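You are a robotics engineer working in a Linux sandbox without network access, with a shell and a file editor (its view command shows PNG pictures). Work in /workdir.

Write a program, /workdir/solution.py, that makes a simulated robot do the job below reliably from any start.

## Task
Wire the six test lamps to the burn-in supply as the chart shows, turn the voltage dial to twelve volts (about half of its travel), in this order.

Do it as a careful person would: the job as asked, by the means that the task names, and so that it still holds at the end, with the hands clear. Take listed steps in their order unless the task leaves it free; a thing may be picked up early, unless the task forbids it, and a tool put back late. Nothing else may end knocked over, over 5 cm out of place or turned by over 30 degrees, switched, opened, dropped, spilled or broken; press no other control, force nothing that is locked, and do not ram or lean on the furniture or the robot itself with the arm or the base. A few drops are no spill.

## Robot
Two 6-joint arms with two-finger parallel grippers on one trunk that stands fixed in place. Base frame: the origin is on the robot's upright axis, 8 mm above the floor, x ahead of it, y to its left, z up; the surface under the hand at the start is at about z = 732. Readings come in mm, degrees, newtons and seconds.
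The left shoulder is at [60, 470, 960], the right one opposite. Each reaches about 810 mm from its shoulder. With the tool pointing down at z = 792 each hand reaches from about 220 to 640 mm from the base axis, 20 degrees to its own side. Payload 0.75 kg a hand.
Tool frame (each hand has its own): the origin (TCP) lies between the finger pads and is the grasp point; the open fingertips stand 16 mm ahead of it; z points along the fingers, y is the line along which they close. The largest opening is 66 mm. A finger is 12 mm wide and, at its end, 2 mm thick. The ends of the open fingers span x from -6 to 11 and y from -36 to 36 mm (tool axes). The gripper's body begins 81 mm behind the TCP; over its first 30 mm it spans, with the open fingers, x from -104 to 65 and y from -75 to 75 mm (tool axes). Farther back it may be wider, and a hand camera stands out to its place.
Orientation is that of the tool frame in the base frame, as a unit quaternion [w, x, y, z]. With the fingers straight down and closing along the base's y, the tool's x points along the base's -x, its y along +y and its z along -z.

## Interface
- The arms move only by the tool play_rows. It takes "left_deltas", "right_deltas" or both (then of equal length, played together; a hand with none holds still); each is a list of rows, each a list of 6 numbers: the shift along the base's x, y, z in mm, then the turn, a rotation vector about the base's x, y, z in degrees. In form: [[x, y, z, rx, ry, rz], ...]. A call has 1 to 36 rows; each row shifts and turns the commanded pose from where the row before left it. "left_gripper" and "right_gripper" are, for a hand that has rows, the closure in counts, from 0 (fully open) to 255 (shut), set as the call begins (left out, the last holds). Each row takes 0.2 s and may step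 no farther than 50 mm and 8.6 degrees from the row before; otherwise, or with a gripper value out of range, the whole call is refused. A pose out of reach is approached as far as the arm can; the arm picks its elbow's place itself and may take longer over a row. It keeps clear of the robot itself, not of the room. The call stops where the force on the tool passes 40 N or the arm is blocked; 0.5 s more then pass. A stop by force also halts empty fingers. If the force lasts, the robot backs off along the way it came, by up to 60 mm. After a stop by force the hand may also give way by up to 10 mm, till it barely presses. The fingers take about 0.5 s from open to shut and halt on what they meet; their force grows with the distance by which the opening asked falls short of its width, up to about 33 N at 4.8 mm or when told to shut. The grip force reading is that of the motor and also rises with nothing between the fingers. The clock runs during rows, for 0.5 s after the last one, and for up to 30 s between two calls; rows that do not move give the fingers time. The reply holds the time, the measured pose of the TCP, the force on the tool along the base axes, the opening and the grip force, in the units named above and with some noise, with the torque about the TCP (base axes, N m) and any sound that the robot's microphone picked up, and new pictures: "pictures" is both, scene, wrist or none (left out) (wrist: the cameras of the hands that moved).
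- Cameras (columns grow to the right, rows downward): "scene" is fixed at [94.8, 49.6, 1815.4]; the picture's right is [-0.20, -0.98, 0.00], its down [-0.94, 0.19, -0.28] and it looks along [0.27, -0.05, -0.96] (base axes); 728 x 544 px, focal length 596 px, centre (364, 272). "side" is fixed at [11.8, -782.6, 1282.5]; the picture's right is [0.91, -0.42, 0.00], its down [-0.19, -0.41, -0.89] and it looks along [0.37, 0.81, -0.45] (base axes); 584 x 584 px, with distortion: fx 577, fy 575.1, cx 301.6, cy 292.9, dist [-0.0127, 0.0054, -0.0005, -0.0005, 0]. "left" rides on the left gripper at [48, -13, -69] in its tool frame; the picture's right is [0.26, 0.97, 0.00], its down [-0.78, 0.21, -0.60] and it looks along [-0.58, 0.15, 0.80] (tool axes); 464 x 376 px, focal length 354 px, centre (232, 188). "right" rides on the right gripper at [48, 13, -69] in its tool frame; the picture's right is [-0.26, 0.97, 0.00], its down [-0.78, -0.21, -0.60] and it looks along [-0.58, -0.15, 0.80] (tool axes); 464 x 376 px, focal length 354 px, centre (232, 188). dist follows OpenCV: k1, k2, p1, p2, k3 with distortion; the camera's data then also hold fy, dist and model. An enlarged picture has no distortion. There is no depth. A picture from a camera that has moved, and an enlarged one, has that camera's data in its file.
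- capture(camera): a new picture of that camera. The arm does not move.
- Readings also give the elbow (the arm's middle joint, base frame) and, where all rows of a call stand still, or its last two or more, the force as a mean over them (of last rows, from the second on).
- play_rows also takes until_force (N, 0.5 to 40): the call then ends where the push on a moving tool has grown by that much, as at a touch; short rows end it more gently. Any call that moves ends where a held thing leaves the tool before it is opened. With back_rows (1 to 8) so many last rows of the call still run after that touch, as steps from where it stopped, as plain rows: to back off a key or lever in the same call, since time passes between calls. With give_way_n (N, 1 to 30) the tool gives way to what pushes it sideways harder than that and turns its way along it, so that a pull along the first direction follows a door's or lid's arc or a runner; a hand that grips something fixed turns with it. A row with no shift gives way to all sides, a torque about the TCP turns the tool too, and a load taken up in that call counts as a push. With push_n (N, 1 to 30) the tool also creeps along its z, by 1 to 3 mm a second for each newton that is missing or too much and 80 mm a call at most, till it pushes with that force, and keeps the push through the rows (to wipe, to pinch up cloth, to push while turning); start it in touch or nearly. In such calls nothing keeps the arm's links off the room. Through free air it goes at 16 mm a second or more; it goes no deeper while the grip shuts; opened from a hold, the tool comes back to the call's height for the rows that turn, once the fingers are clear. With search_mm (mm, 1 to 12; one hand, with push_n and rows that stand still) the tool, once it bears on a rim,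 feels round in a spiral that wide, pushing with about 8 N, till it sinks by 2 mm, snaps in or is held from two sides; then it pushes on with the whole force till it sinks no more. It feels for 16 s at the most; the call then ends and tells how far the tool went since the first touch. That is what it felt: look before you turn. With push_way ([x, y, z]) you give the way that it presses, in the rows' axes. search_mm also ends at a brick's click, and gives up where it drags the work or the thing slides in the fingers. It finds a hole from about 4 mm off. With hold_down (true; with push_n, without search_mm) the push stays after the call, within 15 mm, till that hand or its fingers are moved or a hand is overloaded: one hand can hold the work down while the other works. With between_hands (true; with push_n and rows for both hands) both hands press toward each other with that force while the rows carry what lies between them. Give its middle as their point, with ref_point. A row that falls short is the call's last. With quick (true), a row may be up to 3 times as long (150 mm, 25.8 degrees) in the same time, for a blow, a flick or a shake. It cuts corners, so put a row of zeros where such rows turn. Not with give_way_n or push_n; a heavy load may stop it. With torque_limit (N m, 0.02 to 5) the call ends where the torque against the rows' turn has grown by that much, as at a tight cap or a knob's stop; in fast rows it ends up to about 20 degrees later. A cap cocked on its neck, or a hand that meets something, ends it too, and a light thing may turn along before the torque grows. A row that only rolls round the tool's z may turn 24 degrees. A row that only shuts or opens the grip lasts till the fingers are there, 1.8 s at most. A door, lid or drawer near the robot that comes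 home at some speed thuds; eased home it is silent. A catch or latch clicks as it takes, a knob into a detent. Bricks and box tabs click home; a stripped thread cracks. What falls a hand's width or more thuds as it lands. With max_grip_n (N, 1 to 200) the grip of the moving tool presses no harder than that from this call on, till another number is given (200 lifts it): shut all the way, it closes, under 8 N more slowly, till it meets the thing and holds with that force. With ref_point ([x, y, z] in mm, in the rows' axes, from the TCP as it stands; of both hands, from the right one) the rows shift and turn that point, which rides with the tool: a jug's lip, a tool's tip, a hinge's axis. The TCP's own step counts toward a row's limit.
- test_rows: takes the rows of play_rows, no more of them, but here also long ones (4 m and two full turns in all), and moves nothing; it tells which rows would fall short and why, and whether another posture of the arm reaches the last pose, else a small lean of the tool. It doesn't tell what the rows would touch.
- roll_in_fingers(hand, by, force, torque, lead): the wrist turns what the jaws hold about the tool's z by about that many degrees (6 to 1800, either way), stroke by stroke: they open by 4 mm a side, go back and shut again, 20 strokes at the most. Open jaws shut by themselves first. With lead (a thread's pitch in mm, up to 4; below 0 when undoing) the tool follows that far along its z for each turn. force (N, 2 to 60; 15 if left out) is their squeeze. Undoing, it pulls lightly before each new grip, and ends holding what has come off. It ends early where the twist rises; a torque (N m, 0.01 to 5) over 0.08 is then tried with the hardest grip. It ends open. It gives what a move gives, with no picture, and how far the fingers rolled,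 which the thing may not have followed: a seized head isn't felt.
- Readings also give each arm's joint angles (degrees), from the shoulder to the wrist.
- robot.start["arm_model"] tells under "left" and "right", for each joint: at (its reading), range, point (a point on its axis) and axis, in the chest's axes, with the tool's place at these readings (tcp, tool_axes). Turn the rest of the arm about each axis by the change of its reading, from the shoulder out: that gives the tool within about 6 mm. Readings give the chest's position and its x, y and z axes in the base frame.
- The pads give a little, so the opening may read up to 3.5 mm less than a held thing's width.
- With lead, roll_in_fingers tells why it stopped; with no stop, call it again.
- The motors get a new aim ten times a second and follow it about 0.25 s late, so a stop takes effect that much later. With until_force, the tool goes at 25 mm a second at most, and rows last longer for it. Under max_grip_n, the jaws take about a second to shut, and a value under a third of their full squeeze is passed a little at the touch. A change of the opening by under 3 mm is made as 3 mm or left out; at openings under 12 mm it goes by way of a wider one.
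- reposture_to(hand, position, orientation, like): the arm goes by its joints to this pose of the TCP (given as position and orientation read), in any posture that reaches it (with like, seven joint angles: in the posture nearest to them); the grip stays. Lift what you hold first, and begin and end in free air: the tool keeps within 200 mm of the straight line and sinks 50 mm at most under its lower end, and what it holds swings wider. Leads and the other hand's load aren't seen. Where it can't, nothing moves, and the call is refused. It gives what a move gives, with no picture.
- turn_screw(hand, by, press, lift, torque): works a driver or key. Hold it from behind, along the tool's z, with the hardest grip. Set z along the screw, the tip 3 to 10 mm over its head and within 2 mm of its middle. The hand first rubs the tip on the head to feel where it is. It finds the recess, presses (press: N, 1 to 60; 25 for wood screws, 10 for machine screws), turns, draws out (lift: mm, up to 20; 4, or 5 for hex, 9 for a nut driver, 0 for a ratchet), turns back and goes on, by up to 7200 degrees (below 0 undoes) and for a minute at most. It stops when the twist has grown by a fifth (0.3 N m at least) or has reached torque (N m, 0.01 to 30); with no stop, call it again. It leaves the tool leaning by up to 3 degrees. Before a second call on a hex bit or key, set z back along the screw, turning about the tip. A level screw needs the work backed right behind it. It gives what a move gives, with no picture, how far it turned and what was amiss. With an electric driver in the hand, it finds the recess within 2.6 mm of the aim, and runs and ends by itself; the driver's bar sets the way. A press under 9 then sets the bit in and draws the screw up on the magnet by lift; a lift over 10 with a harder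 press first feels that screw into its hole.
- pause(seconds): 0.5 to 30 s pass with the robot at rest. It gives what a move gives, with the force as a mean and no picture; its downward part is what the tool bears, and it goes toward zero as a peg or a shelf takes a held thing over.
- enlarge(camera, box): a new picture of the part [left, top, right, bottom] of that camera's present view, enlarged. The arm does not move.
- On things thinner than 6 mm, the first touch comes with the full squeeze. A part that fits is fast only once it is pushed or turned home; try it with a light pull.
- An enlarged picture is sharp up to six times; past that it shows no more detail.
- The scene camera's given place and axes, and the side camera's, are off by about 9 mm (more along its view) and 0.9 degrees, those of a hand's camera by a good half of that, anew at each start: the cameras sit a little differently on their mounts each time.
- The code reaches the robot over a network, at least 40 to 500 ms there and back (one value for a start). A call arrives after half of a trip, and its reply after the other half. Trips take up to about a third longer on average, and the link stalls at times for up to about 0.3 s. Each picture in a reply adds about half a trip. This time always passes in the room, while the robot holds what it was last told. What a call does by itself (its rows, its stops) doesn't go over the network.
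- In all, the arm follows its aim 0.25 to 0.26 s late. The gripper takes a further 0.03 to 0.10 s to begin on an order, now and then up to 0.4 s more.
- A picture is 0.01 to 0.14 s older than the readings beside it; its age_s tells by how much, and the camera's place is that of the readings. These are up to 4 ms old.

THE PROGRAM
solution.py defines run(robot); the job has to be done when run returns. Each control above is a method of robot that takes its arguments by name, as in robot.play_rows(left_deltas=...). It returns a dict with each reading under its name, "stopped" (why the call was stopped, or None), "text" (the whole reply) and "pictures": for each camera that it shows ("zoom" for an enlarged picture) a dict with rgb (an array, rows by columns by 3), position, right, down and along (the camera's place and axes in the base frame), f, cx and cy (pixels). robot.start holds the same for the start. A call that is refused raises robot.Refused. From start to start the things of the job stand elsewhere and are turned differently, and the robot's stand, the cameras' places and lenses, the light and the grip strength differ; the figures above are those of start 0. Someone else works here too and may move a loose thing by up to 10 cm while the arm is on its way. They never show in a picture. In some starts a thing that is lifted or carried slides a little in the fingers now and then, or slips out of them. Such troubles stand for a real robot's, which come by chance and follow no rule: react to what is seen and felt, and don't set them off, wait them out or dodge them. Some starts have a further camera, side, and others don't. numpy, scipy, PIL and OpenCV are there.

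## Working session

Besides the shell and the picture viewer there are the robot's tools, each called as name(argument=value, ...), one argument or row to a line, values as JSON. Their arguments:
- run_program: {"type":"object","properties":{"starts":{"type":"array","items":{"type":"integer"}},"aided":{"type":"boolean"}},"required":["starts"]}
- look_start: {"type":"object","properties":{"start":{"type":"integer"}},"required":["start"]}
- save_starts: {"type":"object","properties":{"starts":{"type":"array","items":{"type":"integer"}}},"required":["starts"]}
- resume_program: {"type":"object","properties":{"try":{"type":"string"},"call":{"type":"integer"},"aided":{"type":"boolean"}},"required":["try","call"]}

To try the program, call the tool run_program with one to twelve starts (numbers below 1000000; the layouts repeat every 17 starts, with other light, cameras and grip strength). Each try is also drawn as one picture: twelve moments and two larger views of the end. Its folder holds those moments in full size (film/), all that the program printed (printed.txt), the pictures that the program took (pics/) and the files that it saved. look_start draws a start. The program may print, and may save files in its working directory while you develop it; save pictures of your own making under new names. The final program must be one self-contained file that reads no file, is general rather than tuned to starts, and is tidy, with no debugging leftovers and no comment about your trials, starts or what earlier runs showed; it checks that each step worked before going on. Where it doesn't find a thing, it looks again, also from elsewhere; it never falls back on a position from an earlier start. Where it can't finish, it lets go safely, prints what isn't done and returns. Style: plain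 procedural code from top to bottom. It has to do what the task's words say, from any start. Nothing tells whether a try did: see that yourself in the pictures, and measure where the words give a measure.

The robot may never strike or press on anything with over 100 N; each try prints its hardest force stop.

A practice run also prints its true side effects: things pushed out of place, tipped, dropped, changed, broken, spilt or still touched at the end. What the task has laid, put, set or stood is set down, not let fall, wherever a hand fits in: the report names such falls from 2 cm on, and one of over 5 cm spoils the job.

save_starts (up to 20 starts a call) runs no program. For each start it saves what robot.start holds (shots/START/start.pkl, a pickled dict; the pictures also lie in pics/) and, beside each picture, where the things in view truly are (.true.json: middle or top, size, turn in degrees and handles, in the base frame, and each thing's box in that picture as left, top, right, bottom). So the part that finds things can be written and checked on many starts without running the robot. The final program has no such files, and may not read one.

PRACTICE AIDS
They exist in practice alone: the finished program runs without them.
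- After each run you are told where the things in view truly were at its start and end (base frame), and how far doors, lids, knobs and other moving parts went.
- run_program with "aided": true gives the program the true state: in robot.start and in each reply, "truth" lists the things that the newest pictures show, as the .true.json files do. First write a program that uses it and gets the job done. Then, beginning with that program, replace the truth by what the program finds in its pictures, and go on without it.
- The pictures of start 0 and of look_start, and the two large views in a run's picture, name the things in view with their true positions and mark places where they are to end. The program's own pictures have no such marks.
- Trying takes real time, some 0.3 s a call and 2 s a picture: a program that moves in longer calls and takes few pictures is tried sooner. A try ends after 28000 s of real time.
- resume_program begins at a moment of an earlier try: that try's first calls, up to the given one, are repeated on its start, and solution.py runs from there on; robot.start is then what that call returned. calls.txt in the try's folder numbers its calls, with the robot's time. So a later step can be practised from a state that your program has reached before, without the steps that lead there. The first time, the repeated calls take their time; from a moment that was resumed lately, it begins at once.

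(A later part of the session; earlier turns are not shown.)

```bash
cd /workdir && cat src/e_start.py src/f_plan.py
```

```text
# ---------------------------------------------------------------- getting to know the place

def make_job(robot):
    arms = [make_arm(robot.start, "left", 1), make_arm(robot.start, "right", -1)]
    return SimpleNamespace(robot=robot, reply=robot.start, arms=arms, bench=np.zeros(4), rough_bench=None,
                           unknowns=np.zeros(4 + 2 * len(ERROR_SPREAD)), scene_pose=None, sounds="",
                           wired={}, ends=[], cover={}, setbacks={name: 0 for name in SOCKET_Y})


def park(job, arms):
    """Lifts these arms and folds them back, out of the scene camera's way."""
    paths = []
    for arm in arms:
        rest = inverse_kinematics(arm, frame((30, arm.side * 170, 1060), attitude(-90 * arm.side, 0)))
        lifted = kinematics(arm, arm.joints)
        lifted[2, 3] = max(lifted[2, 3], job.bench[2] + 130)
        path = route(arm, arm.joints, inverse_kinematics(arm, lifted), 40)
        paths.append((arm, path + route(arm, path[-1], rest, 45)))
    play(job, paths)


def scene_view(job):
    picture = job.robot.capture(camera="scene")["pictures"]["scene"]
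    return make_view(picture, reported_pose(picture) if job.scene_pose is None else job.scene_pose)


def locate_rig(job):
    """Finds the rig with the scene camera, and that camera's true pose from the rig."""
    view = scene_view(job)
    score, x, y, yaw = find_supply(view)
    reported, view.pose = view.pose, inv(frame((x, y, USUAL_HEIGHT), spin(2, yaw))) @ view.pose
    parts = [enlarge(job, "scene", view, grid([-20, 120], [y - 165, y + 165], [0, 90])) for y in (290, 0, -290)]
    edges = rig_edges(place(view.pose))
    rough = fit_camera(parts, edges, np.array([50, 0, BOX_TOP]), (15, .015), (10, 7, 5, 3))
    fit = max((fit_camera([reposed(part, shifted(rough.pose, shift * X)) for part in parts], edges, rough.pivot,
                          (15, .01), (2, 2, 2)) for shift in (-4, 0, 4)), key=lambda fit: fit.agreeing)
    note('scene', score, fit.agreeing, fit.found, fit.pivot - rough.pivot)  #DEV
    if score < .6 or not is_sound(fit):
        return False
    bench = reported @ inv(fit.pose)
    job.scene_pose = fit.pose
    job.bench = job.rough_bench = np.r_[place(bench), heading(bench)]
    return True


def track_rig(views, pivot):
    return fit_camera(views, rig_edges(place(views[0].pose)), pivot, (8, .03), (6, 4, 3, 2, 1.5, 1.5))


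def search_rig(view, pivot):
    """Fits a hand camera to the rig when its pose may be far off."""
    edges = rig_edges(place(view.pose))
    fits = [fit_camera([reposed(view, pose)], edges, pivot, (15, .06), (12, 10, 8, 5, 3, 2, 1.5))
            for pose in (view.pose, *likely_turns(view))]
    best = max(fits, key=lambda fit: fit.agreeing * (1.15 if fit is fits[0] else 1))
    return track_rig([reposed(view, best.pose)], best.pivot)


def calibrate_arms(job):
    """Shows the rig to both hand cameras from several sides."""
    views = {arm.name: [] for arm in job.arms}
    for x, y, z, yaw, tilt in ((-170, 130, 185, -15, 15), (-140, 220, 140, 0, 10), (-110, 350, 80, -45, 20),
                               (-60, 260, 60, 0, 12), (-100, 200, 70, 45, 25), (-90, 120, 60, -10, 35)):
        paths = []
        for arm in job.arms:
            poses = frame((x, arm.side * y + job.bench[1] * -.5, z),
                          attitude(arm.side * yaw, tilt - np.array([0, 8, 16, 24])))
            pose = poses[np.minimum(comfort(joints_for(job, arm, poses)), 5).argmax()]
            paths.append((arm, path_through(job, arm, [pose])))
        play(job, paths)
        for arm in job.arms:
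            view = hand_view(job, arm)
            fit = search_rig(view, place(tool_pose(job, arm)))
            views[arm.name].append(view)
            note('cal', arm.name, fit.agreeing, fit.found, difference(view.pose, fit.pose) * D6)  #DEV
            if is_sound(fit):
                arm.sightings.append(sighting(fit, arm.joints, (.4, .002)))
        calibrate(job)
    for arm in job.arms:
        own = reposed(views[arm.name][0], arm.mount)
        own.rgb, own.clear = np.max([view.rgb for view in views[arm.name]], 0), np.ones_like(own.clear)
        fit = fit_camera([own], finger_edges(arm.width), np.zeros(3), (6, .01), (12, 10, 7, 4, 2, 1, 1), 1)
        note('fingers', fit.agreeing, difference(camera_mount(arm), fit.pose) * D6)  #DEV
        if is_sound(fit):
            arm.finger_fit = sighting(fit, None, (.15, .008))
    calibrate(job)
    note('bench', job.bench * [1, 1, 1, 57.3], [arm.error[:6] * 57.3 for arm in job.arms])  #DEV
    return all(len(arm.sightings) >= 4 for arm in job.arms)


# ---------------------------------------------------------------- planning

PICK_OPENING = 23.
STANDOFF = 26.
# The upper front corner of the plate that bears the arms, with a margin, in the base frame.
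STAND = np.array([190., 600., 840.])


def finger_points(side, opening):
    return np.array([(x, side * (opening / 2 + y), -up) for up in (0, 10, 20, 32, 48, 66)
                     for x in (-5.1 - .39 * up, 5.1 + .33 * up) for y in (.1 * up, 1.5 + .42 * up)])


def hand_points(opening):
    """Points on the hand's surface: fingers, rail, housing, bracket, camera and wrist."""
    return np.vstack([finger_points(-1, opening), finger_points(1, opening),
                      grid([-28, -3, 22], np.linspace(-76, 76, 7), [-89, -113]),
                      grid([-42, 15], [-30, 0, 30], [-113, -152]), grid([-117, -90, -63], [-24, 0, 24], [-111, -155]),
                      grid([27, 63], [-35, 0, 35], [-86, -109]), grid([-30, 30], [-35, 35], [-216])])


def box_distance(points, low, high):
    beyond = np.maximum(low - points, points - high)
    return norm(np.maximum(beyond, 0), axis=-1) + np.minimum(beyond.max(-1), 0)


def clearance(job, poses, opening=PICK_OPENING):
    """For each pose of the tool, the room between the hand and the rig, the wired plugs or the robot's stand."""
    local = hand_points(opening)
    points = transform(poses, local)
    holders = np.array([middle for middle, _ in FACES[1:]])
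    at_holder = points - holders[np.abs(points[..., 1:2] - holders).argmin(-1)][..., None] * Y
    lamp_radius = np.interp(points[..., 2], [103, 135], [15, 26])
    gaps = [box_distance(points, [0, -140, -50], [100, 140, BOX_TOP]),
            box_distance(at_holder, [0, -33, -50], [66, 33, BOX_TOP]),
            np.maximum(np.hypot(points[..., 0] - 33, at_holder[..., 1]) - lamp_radius, points[..., 2] - 141) - 2,
            box_distance(transform(bench_pose(job), points), -STAND, STAND),
            np.where(local[:, 2] < -60, points[..., 2] - 10, 100)]
    gaps += [box_distance(points, [-45, SOCKET_Y[name] - 7, 38], [0, SOCKET_Y[name] + 7, 52]) for name in job.wired]
    return np.min(gaps, 0).min(-1)


def strain(job, arm, poses, opening=PICK_OPENING):
    """A cost for each pose of the tool: nought if it is easy, infinite if it is out of reach or collides."""
    ease = comfort(joints_for(job, arm, poses))
    room = np.zeros(ease.shape)
    room[ease > 0] = clearance(job, poses[ease > 0], opening)
    return np.where(room > 2, 10 * ramp(ease, 18, 0) ** 2 + 8 * ramp(room, 9, 2), np.inf)


def socket_pose(name, gap, roll=0.):
    """A plug's pose with its pin this far before a socket."""
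    return frame((-PIN_END - gap, SOCKET_Y[name], SOCKET_Z), spin(0, np.radians(roll)))


def grip_pose(tilt, back, rise=0.):
    """The tool in a plug's frame, with the fingers crossing its axis this far behind its middle."""
    angle = np.radians(tilt)
    depth = 5.3 - rise - 5.1 * np.abs(np.sin(angle))
    return frame(np.stack([depth * np.tan(angle) - back, 0 * depth, -depth], -1), attitude(0, tilt))


def raised(pose):
    """The tool's pose for travelling, above the leads and away from the rig."""
    return frame(np.maximum(np.minimum(place(pose), [-70, 999, 999]), [-999, -999, 80]), pose[..., :3, :3])


def covered(job, points, colours):
    """How much of the leads of these colours the last survey showed at these points."""
    plan = np.max([job.cover[colour] for colour in colours], 0)
    sights = points - place(job.scene_pose)
    level = points - sights * (points[..., 2:] - PLAN_Z) / sights[..., 2:]
    return sample(plan, level[..., 1::-1] - [PLAN_Y[0], PLAN_X[0]])


def insertion_costs(job, arm, name, grips):
    """For each grip, the cost of its easiest way into a socket, and the roll about the pin for it.

    A nearly straight elbow is avoided: its friction reads as a force that stops the push.
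    """
    rolls = arm.side * np.array([0, -8, -16, -24, -32, 10, 20])
    seated = socket_pose(name, -11, rolls) @ grips[..., None, :, :]
    elbows = np.degrees(joints_for(job, arm, seated)[..., 2])
    costs = strain(job, arm, seated) + strain(job, arm, shifted(seated, -(STANDOFF + 11) * X))
    costs += .25 * np.abs(rolls) + 10 * ramp(elbows, 62, 30)
    return costs.min(-1), rolls[costs.argmin(-1)]


def grasp_options(job, arm, end, backs):
    """Ways for an arm to take a loose plug, each with its grip, its roll about the plug and a cost.

    After a setback the costs are shuffled a little, so that the next try differs from the last.
    """
    tilts, backs = grid(range(10, 56, 5), backs).T
    rolls = np.array([0, -7, 7, -14, 14, -21, 21, -28, 28, -35, 35])[:, None]
    others = [other for other in CHART if other != end.colour]
    beside = grid(range(-6, 7, 2), [-13, -11, -9, 9, 11, 13], [-3]) + place(grip_pose(tilts, backs))[:, None] * X
    across = grid(range(-14, 9, 2), [-3, 0, 3], [7]) - backs[:, None, None] * X
    hemmed = ramp(covered(job, transform(end.plug, beside), others).mean(1), .01, .06)
    crossed = ramp(covered(job, transform(end.plug, across), others).mean(1), .02, .15)
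    grips = grip_pose(tilts, backs, 3.6 * hemmed)
    tools = end.plug @ frame(rotation=spin(0, np.radians(rolls))) @ grips
    costs = strain(job, arm, tools) + strain(job, arm, raised(tools)) + .4 * np.abs(rolls)
    costs += .15 * np.abs(tilts - 18) + .8 * np.abs(backs - 5) + hemmed * (4 + .3 * tilts) + 40 * crossed
    costs += 5 * job.setbacks[end.socket] * np.random.default_rng(job.setbacks[end.socket]).random(len(tilts))
    return SimpleNamespace(grips=grips, rolls=rolls[costs.argmin(0), 0], costs=costs.min(0))


def cheapest(plans):
    return min(plans, key=lambda plan: plan.cost)


def plan_wiring(job, end):
    """The best way to take a loose plug straight to its socket; its cost is infinite if there is none."""
    plans = []
    for arm in job.arms:
        options = grasp_options(job, arm, end, [5, 8, 1])
        costs = options.costs + insertion_costs(job, arm, end.socket, options.grips)[0]
        best = costs.argmin()
        plans.append(SimpleNamespace(cost=costs[best], arm=arm, end=end, spot=None,
                                     grip=options.grips[best], roll=options.rolls[best]))
    return cheapest(plans)


def free_spots(job, end):
    """Poses in which this plug could be laid down, with a cost for crowding and for wiring it from there."""
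    x, y, yaw = grid(range(-185, -100, 20), range(-440, 441, 20), range(-90, 91, 30)).T
    spots = frame(np.c_[x, y, np.full(len(x), PLUG_HALF[2])], spin(2, np.radians(yaw)))
    others = [other for other in CHART if other != end.colour]
    costs = 120 * covered(job, transform(spots, grid(range(-20, 25, 3), range(-12, 13, 3), [0])), others).mean(1)
    costs += .02 * np.abs(y - SOCKET_Y[end.socket]) + .1 * np.abs(yaw - 50 * end.side)
    for other in job.ends:
        if other is not end:
            costs += 30 * ramp(norm(place(spots) - place(other.plug), axis=1), 90, 30)
    for name in set(CHART[end.colour]) & set(job.wired):
        costs[np.hypot(x, y - SOCKET_Y[name]) > 400] = np.inf
    grips = grip_pose(np.arange(15, 50, 10), 5)
    return spots, costs + np.min([strain(job, arm, spots[:, None] @ grips)
                                  + insertion_costs(job, arm, end.socket, grips)[0] for arm in job.arms], (0, 2))


def plan_relay(job, end, draw=False):
    """The best way to lay a plug on a free spot; with `draw`, so far off that its lead's other end follows."""
    spots, costs = free_spots(job, end)
    shifts = place(spots) - place(end.plug)
    costs += .03 * norm(shifts, axis=1)
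    if draw:
        costs[end.side * shifts[:, 1] < 70] = np.inf
    plans = []
    for arm in job.arms:
        options = grasp_options(job, arm, end, [5, 9, -2, -8, 20])
        for best in np.argsort(options.costs)[:4]:
            totals = options.costs[best] + costs + strain(job, arm, spots @ options.grips[best])
            plans.append(SimpleNamespace(cost=totals.min() + 30 + 20 * draw, arm=arm, end=end,
                                         spot=spots[totals.argmin()], grip=options.grips[best],
                                         roll=options.rolls[best]))
    return cheapest(plans)


def is_holder(name):
    return name.isalpha()


def other_end(job, end):
    """The other end of the same lead, if it is loose."""
    return next((other for other in job.ends if other.colour == end.colour and other is not end), None)


def hindrance(job, end):
    """How much wiring this end would get in the way of the plugs that are still to be picked up.

    Its lead will run out from the socket over the others. That covers plugs near its line, and a
    plug that has to come back across that line would wind its lead round this one.
    """
    line = SOCKET_Y[end.socket]
    depth = min(end.plug[0, 3], -130) if other_end(job, end) else -200
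    total = 0
    for other in job.ends:
        if other.colour != end.colour and (is_holder(other.socket) or not other_end(job, other)):
            beyond = other.side * (other.plug[1, 3] - line)
            winds = ramp(beyond, -80, -30) * (other.side * (SOCKET_Y[other.socket] - line) < 0)
            total += (60 * winds + 20 * ramp(abs(beyond), 100, 40)) * ramp(other.plug[0, 3] - depth, -50, 0)
    return total


def plan_next(job):
    """The next thing to do with a loose plug, or None. The lamp holders are wired before the supply."""
    ranked = []
    for end in job.ends:
        delay = hindrance(job, end) + 8 * job.setbacks[end.socket] - .05 * abs(SOCKET_Y[end.socket])
        ranked.append((delay + 200 * (not is_holder(end.socket)), end))
    plans = []
    for delay, end in sorted(ranked, key=lambda entry: entry[0]):
        if plans and cheapest(plans).cost < delay:
            break
        plan = plan_wiring(job, end)
        if plan.cost > 45:
            plan = cheapest([plan, plan_relay(job, end)])
        if plan.cost > 65 and other_end(job, end):
            plan = cheapest([plan, plan_relay(job, other_end(job, end), draw=True)])
        plan.info = f"{end.colour}{end.socket}{'' if plan.spot is None else '*' + plan.end.socket}:{plan.cost:.0f}/{delay:.0f}"  #DEV
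        plan.cost = .5 * plan.cost + delay
        plans.append(plan)
    note('ranks', *[plan.info for plan in plans])  #DEV
    return cheapest(plans) if plans and np.isfinite(cheapest(plans).cost) else None


def plan_draw(job, arm, end, held):
    """Poses that take a lamp's plug out past its holder, so that its lead's other end leaves the far side."""
    other = other_end(job, end)
    if not is_holder(end.socket) or not other or end.side * other.plug[1, 3] > -10:
        return []
    way = []
    for usual_x, y, usual_yaw in ((np.clip(other.plug[0, 3] - 40, -190, -140), 485, 75), (-85, 460, 15)):
        xs, yaws = grid(range(-200, -70, 10), range(0, 91, 15)).T
        poses = frame(np.c_[xs, 0 * xs + end.side * y, 0 * xs + 85], spin(2, np.radians(end.side * yaws))) @ inv(held)
        costs = strain(job, arm, poses) + .2 * np.abs(xs - usual_x) + .1 * np.abs(yaws - usual_yaw)
        way += [poses[costs.argmin()]] * bool(np.isfinite(costs.min()))
    return way


def plan_look(job, arm, target, bearing, elevation, distance, avoid=None):
    """A pose from which the arm's camera sees a point between its open fingers, about as asked, or None."""
    yaws, tilts, aims, distances = grid(bearing + np.arange(-45, 46, 10), range(0, 51, 10), [-12, 8, 28],
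                                        distance * np.array([1, 1.2, 1.45, 1.75, 2.1, 2.5])).T
    axes, eye = attitude(yaws, tilts), place(camera_mount(arm))
    sights = (axes @ unit(-aims[:, None] * X - eye)[..., None])[..., 0]
    poses = frame(target - distances[:, None] * sights - axes @ eye, axes)
    costs = (((np.degrees(np.arctan2(sights[:, 1], sights[:, 0])) - bearing) / 7) ** 2
             + ((np.degrees(np.arcsin(-sights[:, 2])) - elevation) / 4) ** 2 + 8 * distances / distance)
    to_stand = (transform(bench_pose(job), [target])[0, 0] - STAND[0]) / np.maximum(sights[:, 0], .01)
    over_stand = job.bench[2] + target[2] - to_stand * sights[:, 2] > STAND[2] + 10
    usable = np.flatnonzero(over_stand & (poses[:, 2, 3] > 63) & (comfort(joints_for(job, arm, poses)) > 0))
    usable = usable[np.argsort(costs[usable])[:400]]
    costs = costs[usable] + strain(job, arm, poses[usable], 66)
    for pose in poses[usable[np.argsort(costs)[:np.isfinite(costs).sum()]]]:
        if avoid is None or norm(transform(pose, hand_points(66))[:, None] - avoid, axis=2).min() > 55:
            return pose
    return None
```

```bash
cd /workdir && cat src/g_skill.py src/h_dial.py src/z_run.py
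```

```text
# ---------------------------------------------------------------- looking over the bench

PLAN_X, PLAN_Y, PLAN_Z = np.arange(-260., 0), np.arange(-620., 620), 4.


def hide_wired(job, view):
    for name in job.wired:
        hide(view, transform(socket_pose(name, -10), grid([-26, 14], [-9, 9], [-9, 9])))
    return view


def loose_ends(job, colour, plugs):
    """A lead's loose plugs, each with its socket and the side (1 left, -1 right) toward which it leads out."""
    names = sorted(CHART[colour], key=SOCKET_Y.get)
    sockets = [(name, side) for name, side in zip(names, (-1, 1)) if name not in job.wired]
    if len(plugs) < len(sockets) and plugs and plugs[0][1, 0] > 0:
        sockets = sockets[1:]
    return [SimpleNamespace(colour=colour, plug=plug, socket=name, side=side)
            for plug, (name, side) in zip(sorted(plugs, key=lambda pose: pose[1, 3]), sockets)]


def survey(job, views):
    """Notes where the loose plugs lie and what the leads cover; tells how many plugs were not found."""
    points = grid(PLAN_X, PLAN_Y, [PLAN_Z]).reshape(len(PLAN_X), -1, 3)
    pixels = [project(hide_wired(job, view), points) for view in views]
    job.ends = []
    for colour, names in CHART.items():
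        images = [likeness(view, colour) for view in views]
        plans = [sample(image * view.clear, at) for view, image, at in zip(views, images, pixels)]
        job.cover[colour] = np.max(plans, 0)
        wanted = len(set(names) - set(job.wired))
        found = [plug for view, image in zip(views, images) if wanted for plug in spot_plugs(view, image)]
        plugs = []
        for match, pose in sorted(found, key=lambda plug: -plug[0]):
            if match > .58 and len(plugs) < wanted and all(norm(place(pose) - place(other)) > 22 for other in plugs):
                plugs.append(pose)
                if match < .78: note('weak', colour, match, pp(pose)[:4])  #DEV
        job.ends += loose_ends(job, colour, plugs)
    return len(SOCKET_Y) - len(job.wired) - len(job.ends)


def scene_tiles(job):
    view = scene_view(job)
    return [enlarge(job, "scene", view, grid([-275, 10], [y - 190, y + 190], [0])) for y in (330, 0, -330)]


# ---------------------------------------------------------------- handling plugs

def refine_calibration(job, arm, views, pivot):
    """Learns from the rig in these views of a hand camera, and corrects their pose."""
    fit = track_rig([hide_wired(job, view) for view in views], pivot)
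    note('  rig', arm.name, fit.agreeing, fit.found, fit.pivot - pivot, np.sqrt(np.diag(fit.covariance))[:3])  #DEV
    if is_sound(fit):
        arm.sightings.append(sighting(fit, arm.joints, (.4, .002)))
        calibrate(job)
        for view in views:
            view.pose = tool_pose(job, arm) @ camera_mount(arm)


def lying_look(view, colour):
    return view, np.dstack([2 * likeness(view, colour), tone(view, colour)])


def holds_plug(arm):
    return 10.5 < arm.width < 15


def retreat(job, arm):
    """Lets go and lifts the hand away."""
    nudge(job, arm, -arm.lead)
    set_opening(job, arm, max(PICK_OPENING, arm.width + 6))
    pose = tool_pose(job, arm) @ frame(-25 * Z)
    move(job, arm, pose, raised(pose), step=20)


def upright(plug):
    """The plug's pose without its roll, which the fingers will undo, and without a slight pitch."""
    pitch = np.arcsin(-plug[2, 0])
    return frame(place(plug), spin(2, heading(plug)) @ spin(1, pitch * (abs(pitch) > .09)))


def look_at(job, arm, end):
    """Looks at a loose plug from the side and corrects its pose; gives the look, or None if it is not there."""
    yaw = np.degrees(heading(end.plug))
    bearing = min((-40, 0, 40), key=lambda way: abs(np.cos(np.radians(way - yaw))) + abs(way + 5 * arm.side) / 300)
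    lookout = plan_look(job, arm, place(end.plug), bearing, 50, 165)
    if lookout is None or move(job, arm, shifted(lookout, 50 * Z), lookout, opening=66):
        return None
    view = hand_view(job, arm)
    refine_calibration(job, arm, [view], place(end.plug))
    look = lying_look(view, end.colour)
    sight = place(job.scene_pose) - place(end.plug)
    fits = []
    for rise in (0, 6, 16, 28):
        guess = shifted(end.plug, sight * rise / sight[2])
        plug, match = fit_plug([look], guess, [3, 1.5, 4, .2, .25, .1] if rise else [3, 2.5, 0, 0, 0, .1])
        strayed = norm(np.cross(place(plug) - place(guess), unit(sight)))
        fits.append((match[0] - .015 * max(strayed - 3, 0) - .07 * (rise > 0), plug))
    score, plug = max(fits, key=lambda fit: fit[0])
    note('  side', np.array([fit[0] for fit in fits]) * 100, pp(inv(end.plug) @ plug)); draw('side', view, plug, end.plug)  #DEV
    keep('side', view=view, end=end, eye=place(job.scene_pose))  #DEV
    if score < .3:
        return None
    end.plug = upright(plug)
    return look


def pick(job, plan, look):
    """Looks at the plug from above, grips it and lifts it; gives its pose in the tool's frame, or None."""
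    arm, end = plan.arm, plan.end
    grasp = frame(rotation=spin(0, np.radians(plan.roll))) @ plan.grip
    above = end.plug @ grasp @ frame(-34 * Z)
    if move(job, arm, raised(above), above, opening=PICK_OPENING + 6):
        return None
    looks = [look, lying_look(hand_view(job, arm), end.colour)]
    keep('pick', looks=[v for v, _ in looks], plug=end.plug, colour=end.colour)  #DEV
    plug, match = fit_plug(looks, end.plug, [3, 3, 3, .15, .12, .1])
    note('  both', match * 100, pp(inv(end.plug) @ plug), plug[2, 3]); draw('pre', looks[1][0], plug, end.plug)  #DEV
    if match.min() < .25:
        return None

    plug = upright(plug)
    target = plug @ grasp
    lowest = transform(target, grid([-5.1, 5.1], [-PICK_OPENING / 2 - 1, PICK_OPENING / 2 + 1], [0]))[:, 2].min()
    target = shifted(target, max(0, min(plug[2, 3] - PLUG_HALF[2], 2) - 1 - lowest) * Z)
    if move(job, arm, target @ frame(-17 * Z), opening=PICK_OPENING) or move(job, arm, target @ frame(-6 * Z), step=6):
        return None
    move(job, arm, target)
    settle(job, arm, target, tolerance=1.3, tries=1)
    settle(job, arm, target, tolerance=3, tries=1)
    note('  at', difference(target, tool_pose(job, arm)) * D6, arm.width)  #DEV
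    set_opening(job, arm, 0)
    held = inv(tool_pose(job, arm)) @ plug
    pitch = np.arctan2(-held[2, 0], held[0, 0])
    clear = shifted(tool_pose(job, arm), 22 * Z - 14 * plug[:3, 0] * ramp(plug[0, 0], .2, .6))
    note('  width', arm.width)  #DEV
    least = 10.5 if plan.spot is None else 3
    if not least < arm.width < 15 or move(job, arm, clear, raised(clear), step=20) or arm.width < least:
        return None
    return frame(place(held) * [1, 0, 1], spin(1, pitch))


def lay_down(job, arm, held, spot):
    """Sets the held plug on the bench and lets go."""
    target = spot @ inv(held)
    if not move(job, arm, raised(tool_pose(job, arm)), raised(target), shifted(target, 20 * Z), step=25):
        move(job, arm, shifted(target, Z), step=6)
    retreat(job, arm)


def put_back(job, arm, end, held):
    """Lays a plug that could not be wired on a free spot, to be taken afresh."""
    spots, costs = free_spots(job, end)
    costs += strain(job, arm, spots @ inv(held)) + .1 * np.abs(spots[:, 1, 3] - tool_pose(job, arm)[1, 3])
    if arm.width > 3 and np.isfinite(costs.min()):
        lay_down(job, arm, held, spots[costs.argmin()])
    else:
        retreat(job, arm)


def measure_held(job, arm, helper, colour, name, held):
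    """The held plug's pose in the tool's frame as the socket sees it, or None.

    The hand's own camera tells how far to the side of the socket the fingers are; the helper's
    camera tells the plug's height, depth and pitch.
    """
    socket = np.array([0, SOCKET_Y[name], SOCKET_Z])
    tool, held = tool_pose(job, arm), frame(place(held) * [1, 0, 1], held[:3, :3])
    own = hide_wired(job, hand_view(job, arm))
    hide(own, transform(tool @ held, grid([-24, 16], [-7, 7], [-7, 7.5])))
    own_fit = fit_camera([own], rig_edges(place(own.pose)), socket, (1.5, .006), (4, 3, 2, 1.5, 1))
    sight = unit(socket - place(own.pose))
    miss = own_fit.pivot - socket
    seen_tool = shifted(tool, (miss[1] - miss[0] * sight[1] / sight[0]) * Y)

    wide = hand_view(job, helper)
    close = hide_fingers(helper, enlarge(job, helper.name, wide, socket + grid([-78, 6], [-12, 12], [-18, 20])))
    for view in (wide, close):
        hide_wired(job, view)
        for side in (-1, 1):
            hide(view, transform(seen_tool, finger_points(side, arm.width) * [1.15, 1, 1] + Z))
    plug_view = reposed(close, None)
    plug_view.clear = close.clear.copy()
    for view in (wide, close):
        hide(view, transform(tool, grid([-45, 63], [-78, 78], [-70, -160])))
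        hide(view, transform(tool @ held, grid([-24, 25], [-7, 7], [-7, 7])))
    fit = fit_camera([wide, close], rig_edges(place(wide.pose)), socket, (3, .012), (5, 3, 2, 1.5, 1))
    plug_view.pose = fit.pose
    look, fits = (plug_view, tone(close, colour)), []
    for slide, pitch in grid([0, 9, -9, 18], [0, -.3, .3]):
        fits.append(fit_plug([look], seen_tool @ held @ frame(slide * X, spin(1, pitch)), [3, 0, 2.5, 0, .12, 0]))
        if fits[-1][1][0] > .72:
            break
    plug, match = max(fits, key=lambda fit: fit[1][0])
    keep('held', own=own, wide=wide, close=plug_view, tool=tool, seen=seen_tool, held=held, colour=colour, name=name, plug=plug)  #DEV
    note('  own', own_fit.agreeing, own_fit.found, miss, 'obs', fit.agreeing, fit.found, fit.pivot - socket, 'plug', match * 100, pp(inv(tool @ held) @ plug))  #DEV
    draw('obs', plug_view, plug, tool @ held); draw('own', reposed(own, own_fit.pose), plug)  #DEV
    return inv(tool) @ plug if is_sound(fit) and match[0] > .2 else None


def stir(slopes, radius, ways):
    """Changes of the aim that take the pin once round a circle, and leave the joints bearing their old ways."""
    angles = np.arange(9) * np.pi / 4
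    circle = np.zeros((11, 6))
    circle[1:-1, 1], circle[1:-1, 2] = radius * np.sin(angles), radius * np.cos(angles)
    steps = joint_steps(slopes, np.diff(circle, axis=0), shoulder=False)
    leads = np.vstack([ways, np.where(np.abs(steps) > 1e-6, np.sign(steps), ways), ways]) * DEAD_BAND
    return np.vstack([steps, STILL]) + np.diff(leads, axis=0)


# The pushes (N) and radii (mm) with which a pin that does not enter is stirred, one after the other.
STIRS = ((7, .7), (9, 1.2), (10, 2.), (10, 3.), (15, 1.), (21, 1.))


def push_home(job, arm, pin, mouth):
    """Brings the pin to the socket's mouth and pushes it in straight; tells whether it snapped home.

    The arm gives under load, so each joint's aim is led by its share of the push, and what the pin
    strays sideways is taken back. The push stays light till the pin has found the bore.
    """
    for gap in (19, 13, 8, 4, 1):
        if move(job, arm, shifted(mouth, -gap * X) @ inv(pin)):
            return False
    slopes = jacobian(job, arm, pin)
    forward = joint_steps(slopes, np.eye(6)[0])
    stirs, aim, snaps = list(STIRS), mouth, job.sounds.count("snap")
    advance, push, limit, stopped = 2.5, 0., 6., None
    for _ in range(30):
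        now = tool_pose(job, arm) @ pin
        note('    pin', difference(mouth, now) * D6, arm.force.round(), float(push), job.reply.get('heard') or '')  #DEV
        if job.sounds.count("snap") > snaps or not holds_plug(arm) or now[0, 3] > 15:
            break
        if now[0, 3] > BORE_DEPTH and aim is mouth:
            aim, limit, stirs = frame((place(now) + place(mouth)) / 2, mouth[:3, :3]), 40., []
        radius = 0
        if advance < .6 and push > limit - 1:
            if not stirs:
                break
            limit, radius = stirs.pop(0)
            radius = min(radius, 1.2) if now[0, 3] > 2.7 else radius
            note('    stir', radius)  #DEV
        more = min(7 if stopped else 1.8 * (2.5 - advance), limit - push)
        step = np.linalg.solve(slopes, np.r_[advance, .7 * difference(now, aim)[1:]]) + GIVE * slopes[0] * more
        if stopped:
            stopped = nudge(job, arm, step + np.sign(forward) * DEAD_BAND + 1.5 * forward + GIVE * slopes[0] * push)
        elif radius:
            stopped = nudge(job, arm, step, *stir(slopes, radius, np.sign(forward)), STILL)
        else:
            stopped = nudge(job, arm, step / 2, step / 2, STILL)
        advance = np.clip((tool_pose(job, arm) @ pin)[0, 3] - now[0, 3], -1, 2.5)
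        push += more
    return job.sounds.count("snap") > snaps


def draw_back(job, arm, pin, mouth):
    """Pulls the pin straight back from a socket that it has not gone home in."""
    nudge(job, arm, -arm.lead / 2, -arm.lead / 2)
    slopes = jacobian(job, arm, pin)
    forward = joint_steps(slopes, np.eye(6)[0])
    step = -np.sign(forward) * DEAD_BAND - 4 * forward
    for _ in range(6):
        if (tool_pose(job, arm) @ pin)[0, 3] > 1:
            nudge(job, arm, step)
            step = -2 * forward - 7 * GIVE * slopes[0] + step * (not arm.lead.any())
    arm.lead = arm.lead.clip(-DEAD_BAND, DEAD_BAND)
    move(job, arm, shifted(mouth, -STANDOFF * X) @ inv(pin), step=12)


def insert(job, arm, end, held):
    """Takes the held plug to its socket and seats it, with the other hand's camera watching."""
    name = end.socket
    helper = next(other for other in job.arms if other is not arm)
    way = plan_draw(job, arm, end, held)
    for attempt in range(4):
        cost, roll = insertion_costs(job, arm, name, inv(held))
        waiting = shifted(socket_pose(name, STANDOFF, roll) @ inv(held), 3.5 * arm.side * Y)
        hand = transform(np.array([waiting, shifted(waiting, 36 * X)]), hand_points(PICK_OPENING)).reshape(-1, 3)
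        lookout = plan_look(job, helper, place(socket_pose(name, 0)), 62 * arm.side, 24, 180, hand)
        note('  insert', cost, roll, np.degrees(joints_for(job, arm, waiting)[2]), None if lookout is None else place(lookout), len(way))  #DEV
        way = [waiting] if attempt else [*way, raised(waiting), waiting]
        if lookout is None or move(job, arm, *way, step=25) or not holds_plug(arm):
            break
        if move(job, helper, lookout, opening=66):
            break
        measured = measure_held(job, arm, helper, end.colour, name, held)
        if measured is None:
            break
        held, pin = measured, measured @ frame(PIN_END * X)
        seated = socket_pose(name, -10, roll) @ inv(held)
        if clearance(job, seated, 13) < 0 or comfort(joints_for(job, arm, seated)) < -5:
            note('  no room', clearance(job, seated, 13), comfort(joints_for(job, arm, seated)))  #DEV
            break
        mouth = socket_pose(name, 0, roll) @ frame(PIN_END * X)
        if push_home(job, arm, pin, mouth):
            retreat(job, arm)
            job.wired[name] = end.colour
            return True
        draw_back(job, arm, pin, mouth)
    note('  gave up', arm.width)  #DEV
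    park(job, [helper])
    put_back(job, arm, end, held)
    return False


def move_next_plug(job):
    """Wires one loose plug or lays it in a better place; tells whether there was anything to try."""
    plan = plan_next(job)
    if plan is None:
        return False
    end, expected = plan.end, plan.end.plug
    note('PLAN', end.colour, end.socket, plan.arm.name, pp(end.plug)[:4], 'tilt', tilt_of(plan.grip), place(plan.grip), 'roll', plan.roll, None if plan.spot is None else pp(plan.spot)[:4])  #DEV
    look = look_at(job, plan.arm, end)
    if look and np.abs(difference(expected, end.plug) * [1, 1, 1, 30, 30, 30]).max() > 4:
        watcher = plan.arm
        plan = cheapest([plan_relay(job, end)] + [plan_wiring(job, end)] * (plan.spot is None))
        note('  replan', plan.cost, plan.arm.name, 'tilt', tilt_of(plan.grip), place(plan.grip), 'roll', plan.roll, None if plan.spot is None else pp(plan.spot)[:4])  #DEV
        if plan.arm is not watcher:
            park(job, [watcher])
    held = pick(job, plan, look) if look and np.isfinite(plan.cost) else None
    if held is None:
        note('FAILED pick')  #DEV
        retreat(job, plan.arm)
    elif plan.spot is not None:
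        lay_down(job, plan.arm, held, plan.spot)
    elif insert(job, plan.arm, end, held):
        return True
    else: note('FAILED insert')  #DEV
    job.setbacks[end.socket] += 1
    return True


def wire_lamps(job):
    """Surveys the bench and moves one plug at a time, till all are in their sockets."""
    while sum(job.setbacks.values()) < 9:
        park(job, job.arms)
        save_job(job)  #DEV
        views = scene_tiles(job)
        missing = survey(job, views)
        note('survey', ''.join(job.wired), 'missing', missing, job.sounds.replace('snap', '')); keep('tiles', views=views, wired=job.wired); mosaic(views, job)  #DEV
        if len(job.wired) == len(SOCKET_Y):
            return True
        if not move_next_plug(job):
            break
    return False



# ---------------------------------------------------------------- the dial

# The middle of the top of the dial's bar. Its white stripe points along x at twelve volts.
DIAL = np.array([31.6, -87., 108.])
DIAL_OPENING, DIAL_TOLERANCE = 28., 3.5


def pointer_angle(view):
    """Degrees by which the dial's stripe points left of twelve volts, or None if it does not show."""
    image = blurred(view.rgb[..., 1], .8)

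    def brightness(trials, along, across):
        poses = frame(DIAL + trials * [1, 1, 0], spin(2, np.radians(trials[:, 2])))
        return sample(image, project(view, transform(poses, grid(along, across, [0])))).mean(1)

    stripe, best = np.arange(3.5, 14, .75), np.zeros(3)
    for shifts, angles, tail in ((np.arange(-7, 7.1, .7), np.arange(-75, 76, 5), .5),
                                 (np.arange(-3, 3.1, .2), np.arange(-15, 15.1, .5), 0)):
        trials = best + grid(shifts, shifts, angles)
        scores = brightness(trials, stripe, [-1, 1]) - brightness(trials, stripe, [-2.2, 2.2])
        best = trials[(scores - tail * brightness(trials, range(-13, 2, 2), [-3, 0, 3])).argmax()]
    note('dial', best, scores.max())  #DEV
    return best[2] if scores.max() > 25 else None


def plan_twist(job, angle):
    """The easiest way to turn the dial from this angle to twelve volts: its cost, the arm and the tool's poses.

    The fingers may tilt along the bar as they turn it, to keep within reach and clear of the lamps.
    """
    tilts = np.arange(0, 61, 3)
    bars = frame(DIAL - 6 * Z, spin(2, np.radians(np.linspace(angle, 0, int(abs(angle) / 8) + 2))))
    plans = []
    for arm in job.arms:
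        for roll in range(-30, 31, 10):
            poses = bars[:, None] @ frame(rotation=spin(0, np.radians(roll))) @ grip_pose(tilts, 2.)
            costs = strain(job, arm, poses, DIAL_OPENING) + .1 * tilts + .2 * abs(roll)
            plans.append((costs.min(1).max(), arm, poses[np.arange(len(bars)), costs.argmin(1)]))
    return min(plans, key=lambda plan: plan[0])


def twist_dial(job, arm, poses):
    """Takes the dial by its bar and turns it along these poses."""
    above = shifted(poses[0], 42 * Z)
    if not move(job, arm, shifted(above, 25 * Z - 70 * X), above, opening=DIAL_OPENING):
        move(job, arm, shifted(poses[0], 16 * Z), step=8)
        move(job, arm, poses[0], step=6)
        settle(job, arm, poses[0], tolerance=2, tries=2)
        set_opening(job, arm, 0)
        note('  bar', arm.width, difference(poses[0], tool_pose(job, arm)) * D6)  #DEV
        if 7 < arm.width < 16 and not move(job, arm, *poses[1:]):
            settle(job, arm, poses[-1], tolerance=2, tries=1)
        note('  turned', arm.width, difference(poses[-1], tool_pose(job, arm)) * D6, arm.force, job.sounds)  #DEV
        nudge(job, arm, -arm.lead)
        set_opening(job, arm, DIAL_OPENING)
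    move(job, arm, shifted(tool_pose(job, arm), 50 * Z), shifted(tool_pose(job, arm), 60 * Z - 90 * X), step=20)


def set_dial(job):
    """Turns the dial till the scene camera shows it at twelve volts; tells whether it does."""
    for turns_left in range(6, -1, -1):
        park(job, job.arms)
        angle = pointer_angle(enlarge(job, "scene", scene_view(job), DIAL + grid([-45, 45], [-45, 45], [0])))
        if angle is not None and abs(angle) < DIAL_TOLERANCE:
            return True
        if angle is not None and turns_left:
            cost, arm, poses = plan_twist(job, angle)
            if np.isfinite(cost):
                twist_dial(job, arm, poses)
    return False

def run(robot):
    robot = Counted(robot)  #DEV
    job = make_job(robot)
    park(job, job.arms)
    if locate_rig(job) and calibrate_arms(job):
        print(wire_lamps(job) and set_dial(job), ''.join(job.wired), sum(job.setbacks.values()), job.sounds.replace('snap', ''))
```

```bash
cd /workdir && cat hooks.py build.py ed.py common.py dm.py sm.py notes.py t10.py
```

```text
"""dev hooks"""
import numpy as np, pickle, os, time, cv2, sys
np.set_printoptions(precision=1,suppress=True,linewidth=250)
D6=np.array([1,1,1,57.3,57.3,57.3])
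_S=dict(n=0,k=0,t=0)
def note(*a):
    s=' '.join(('%.2f'%x if isinstance(x,(float,np.floating)) else ' '.join(str(x).replace('array','').split())) for x in a)
    if os.getcwd()=='/workdir':print(s);return
    with open('notes.txt','a') as f:f.write(f"[{_S['n']}] {s}\n")
class Counted:
    def __init__(s,r,n=0):s.r=r;s.start=r.start;s.Refused=r.Refused;_S['n']=n
    def __getattr__(s,name):
        def call(**k):
            try:r=getattr(s.r,name)(**k)
            except s.Refused as e:note('REFUSED',name,e);raise
            _S['n']+=1
            if 'left_position' in r:pickle.dump(dict(n=_S['n'],name=name,args=k,reply={a:b for a,b in r.items() if a!='pictures'}),open('log.pkl','ab'))
            extra=[l for l in r['text'].splitlines() if not l.startswith(('left_','right_','time_s','chest','left joints allow','right joints allow'))]
            if name=='play_rows' and extra and extra!=['ok']:
                with open('texts.txt','a') as f:f.write(f"[{_S['n']}] {extra}\n")
            if r.get('stopped'):note('STOPPED',r['stopped'])
            return r
        return call
def save_job(job):
    os.makedirs('jobs',exist_ok=True)
    pickle.dump({k:v for k,v in vars(job).items() if k not in('robot','reply')},open(f"jobs/{_S['n']}.pkl",'wb'))
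def load_job(robot,run,n):
    from types import SimpleNamespace
    return SimpleNamespace(robot=Counted(robot,n) if robot else None,reply=robot.start if robot else None,**pickle.load(open(f'/workdir/runs/{run}/jobs/{n}.pkl','rb')))
def keep(tag,**k):
    os.makedirs('kept',exist_ok=True);_S['k']+=1
    import gzip
    pickle.dump(k,gzip.open(f"kept/{_S['n']:04d}_{tag}.pkl",'wb',1))
def kept(f):
    import gzip
    return pickle.load(gzip.open(f))
def overlay(view,pose,guess=None):
    import lib
    im=view.rgb.copy()
    for P,c in((guess,(0,255,255)),(pose,(255,0,255))):
        if P is None:continue
        pts,_=lib.plug_outline(lib.place(np.linalg.inv(P)@view.pose))
        for u in lib.project(view,lib.transform(P,np.r_[pts,[[24,0,0]]])):cv2.circle(im,tuple(int(np.clip(a,-1e4,1e4)+.5) for a in u),1 if P is pose else 0,c,-1)
    return im
def draw(tag,view,pose,guess=None):
    os.makedirs('drawn',exist_ok=True);cv2.imwrite(f"drawn/{_S['n']:04d}_{tag}.png",overlay(view,pose,guess)[...,::-1])
def pp(P):
    from scipy.spatial.transform import Rotation
    return np.r_[P[:3,3],Rotation.from_matrix(P[:3,:3]).as_euler('ZYX',degrees=True)]
def tilt_of(g):return np.degrees(np.arctan2(g[0,2],-g[2,2]))
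def mosaic(views,job,name=None):
    import lib
    G=lib.grid(np.arange(10,-270,-1.),np.arange(520,-520,-1.),[8]).reshape(280,-1,3);im=np.zeros(G.shape,np.uint8)
    for t in views:
        u=lib.project(t,G);m=lib.sample(np.ones_like(t.clear),u)>.99;im[m]=lib.sample(t.rgb,u)[m]
    for e in job.ends:
        for p in [e.plug]:
            q=lib.transform(p,[[-16,9,0],[16,9,0],[26,0,0],[16,-9,0],[-16,-9,0]]);cv2.polylines(im,[np.c_[520-q[:,1],10-q[:,0]].round().astype(np.int32)],False,(255,0,255),1)
    os.makedirs('drawn',exist_ok=True);cv2.imwrite(name or f"drawn/{_S['n']:04d}_plan.png",im[...,::-1])
#!/usr/bin/env python3
"""build.py [final] : src/*.py -> lib.py (dev) and solution.py"""
import glob,sys,re
text=''.join(open(f).read() for f in sorted(glob.glob('/workdir/src/*.py')))
open('/workdir/lib.py','w').write(text)
if 'final' in sys.argv:
    open('/workdir/solution.py','w').write(''.join(l for l in text.splitlines(True) if '#DEV' not in l).rstrip()+'\n')
elif len(sys.argv)>1:
    open('/workdir/solution.py','w').write(text+open(sys.argv[1]).read())
def sub(f,a,b):
    f='/workdir/src/'+f if '/' not in f else f
    s=open(f).read(); assert s.count(a)==1,(f,s.count(a),a); open(f,'w').write(s.replace(a,b))
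def setdef(f,name,text):
    """replace the top-level function `name` by text"""
    import re
    f='/workdir/src/'+f; s=open(f).read()
    m=re.search(r'^def '+name+r'\(.*?(?=^\n\n\S|\Z|^\n\Z)',s,re.S|re.M); assert m,name
    open(f,'w').write(s[:m.start()]+(text.strip('\n')+'\n' if text else '')+s[m.end()+(0 if text else 2):])
import glob,json,os
from lib import *
RUNS=['012_start0','013_start1','014_start2','013_start3','012_start4','013_start5','012_start6','013_start7','013_start8','013_start9','013_start10','014_start11','014_start12','013_start13','014_start14','014_start15','014_start16']
def first_job(r):
    n=min(int(os.path.basename(f)[:-4]) for f in glob.glob(f'runs/{r}/jobs/*.pkl'))
    return load_job(None,r,n)
def pic(r,n):
    f=glob.glob(f'runs/{r}/pics/{n:03d}_*.png')[0]
    j=json.load(open(f[:-4]+'.json'));j['rgb']=cv2.imread(f)[...,::-1]
    return j
"""dm.py out cols scale run:lo-hi[:tags] ... : montage of drawn pictures"""
import sys,glob,os,subprocess
fs=[]
for a in sys.argv[4:]:
    p=a.split(':');lo,hi=map(int,p[1].split('-'));tags=p[2].split(',') if len(p)>2 else ['side','pre']
    for f in sorted(glob.glob(f'runs/{p[0]}/drawn/*.png')):
        n,t=os.path.basename(f)[:-4].split('_')
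        if lo<=int(n)<=hi and t in tags:fs.append(f)
subprocess.run(['python','mont.py',sys.argv[1],sys.argv[2]]+([] if 'plan' in fs[0] else ['-r'])+['-s',sys.argv[3]]+fs)
"""sm.py [-a] RUN...: one line per plug move (only troubled ones unless -a)"""
import sys,re,glob
al='-a' in sys.argv
runs=[r.split('/')[1] for a in sys.argv[1:] if a!='-a' for r in sorted(glob.glob(f'runs/{a}' if '_' in a else f'runs/{a}_*'),key=lambda s:int(s.split('start')[1]))]
for run in runs:
    out=''
    for l in open(f'runs/{run}/notes.txt'):
        w=l.split();v=[float(x) for x in re.findall(r'-?\d+\.\d*|inf',l[l.index(']'):])]
        if w[1]=='survey' and 'missing 0' not in l:out+='\n!'+l.strip()
        if w[1]=='PLAN':out+=f"\n{w[0]} {w[2][:3]}{w[3]}{w[4][0]}{'' if w[-1]=='None' else '*!'} ({v[0]:.0f},{v[1]:.0f},{v[3]:.0f}) t{v[4]:.0f} r{w[w.index('roll')+1]}"
        if w[1]=='side':out+=f" s{max(v[:4]):.0f}({v[4]:.0f},{v[5]:.0f},{v[6]:.0f})"
        if w[1]=='replan':out+=f" re{v[0]:.0f}{w[3][0]}{'' if w[-1]=='None' else '*!'}"
        if w[1]=='both':out+=f" b{v[0]:.0f},{v[1]:.0f}(z{v[8]:.0f} p{v[6]:.0f})"
        if w[1]=='at':out+=f" at({v[0]:.0f},{v[1]:.0f},{v[2]:.0f})"
        if w[1]=='width':out+=f" w{v[0]:.1f}"
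        if w[1]=='insert':out+=f" |c{v[0]:.0f} r{w[3]} e{v[1]:.0f}"
        if w[1]=='own':out+=f" m{v[-7]:.0f}({v[-6]:.0f},{v[-4]:.0f},p{v[-2]:.0f})"
        if w[1]=='stir':out+='~'
        if w[1]=='pin':last=v
        if w[1]=='pin' and 'snap' in l:out+=f" S{v[9]:.0f}"
        if w[1]=='STOPPED':out+=' X!'
        if w[1] in('FAILED','no','gave','check','search','REFUSED','stray'):out+=' !'+' '.join(w[1:])
    print('==',run)
    for l in out.split('\n'):
        if l and (al or '!' in l or l.count('|')>1):print(l.replace('!',''))
import sys,re
run,a,b=sys.argv[1],int(sys.argv[2]),int(sys.argv[3]);pat=sys.argv[4] if len(sys.argv)>4 else '.'
for l in open(f'/workdir/runs/{run}/notes.txt'):
    n=int(l[1:l.index(']')])
    if a<=n<=b and re.search(pat,l):print(re.sub(r'stopped in row (\d+) \((\w+) hand\): the force on the tool passed its limit at (\d+) N.*',r'row \1 \2 \3N',l.rstrip())[:200])
from common import *
import time
for r in RUNS:
    job=first_job(r);job.ends=[];job.sounds=''
    if r[2]=='2': job.bench[2]-=3; job.scene_pose[2,3]+=3
    k=kept(sorted(glob.glob(f'runs/{r}/kept/*tiles*'))[0])
    for v in k['views']: v.pose=job.scene_pose
    t=time.time();m=survey(job,k['views']);s=''
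    for e in job.ends:
        if is_holder(e.socket):
            p=plan_wiring(job,e);s+=f" {e.socket}{p.arm.name[0]}:{p.cost:.0f}(t{tilt_of(p.grip):.0f} r{p.roll} h{hindrance(job,e):.0f} d{len(plan_draw(job,p.arm,e,inv(p.grip)))})"
    print(r,m,s);t=time.time();plan_next(job);print('   %.1fs'%(time.time()-t))
```

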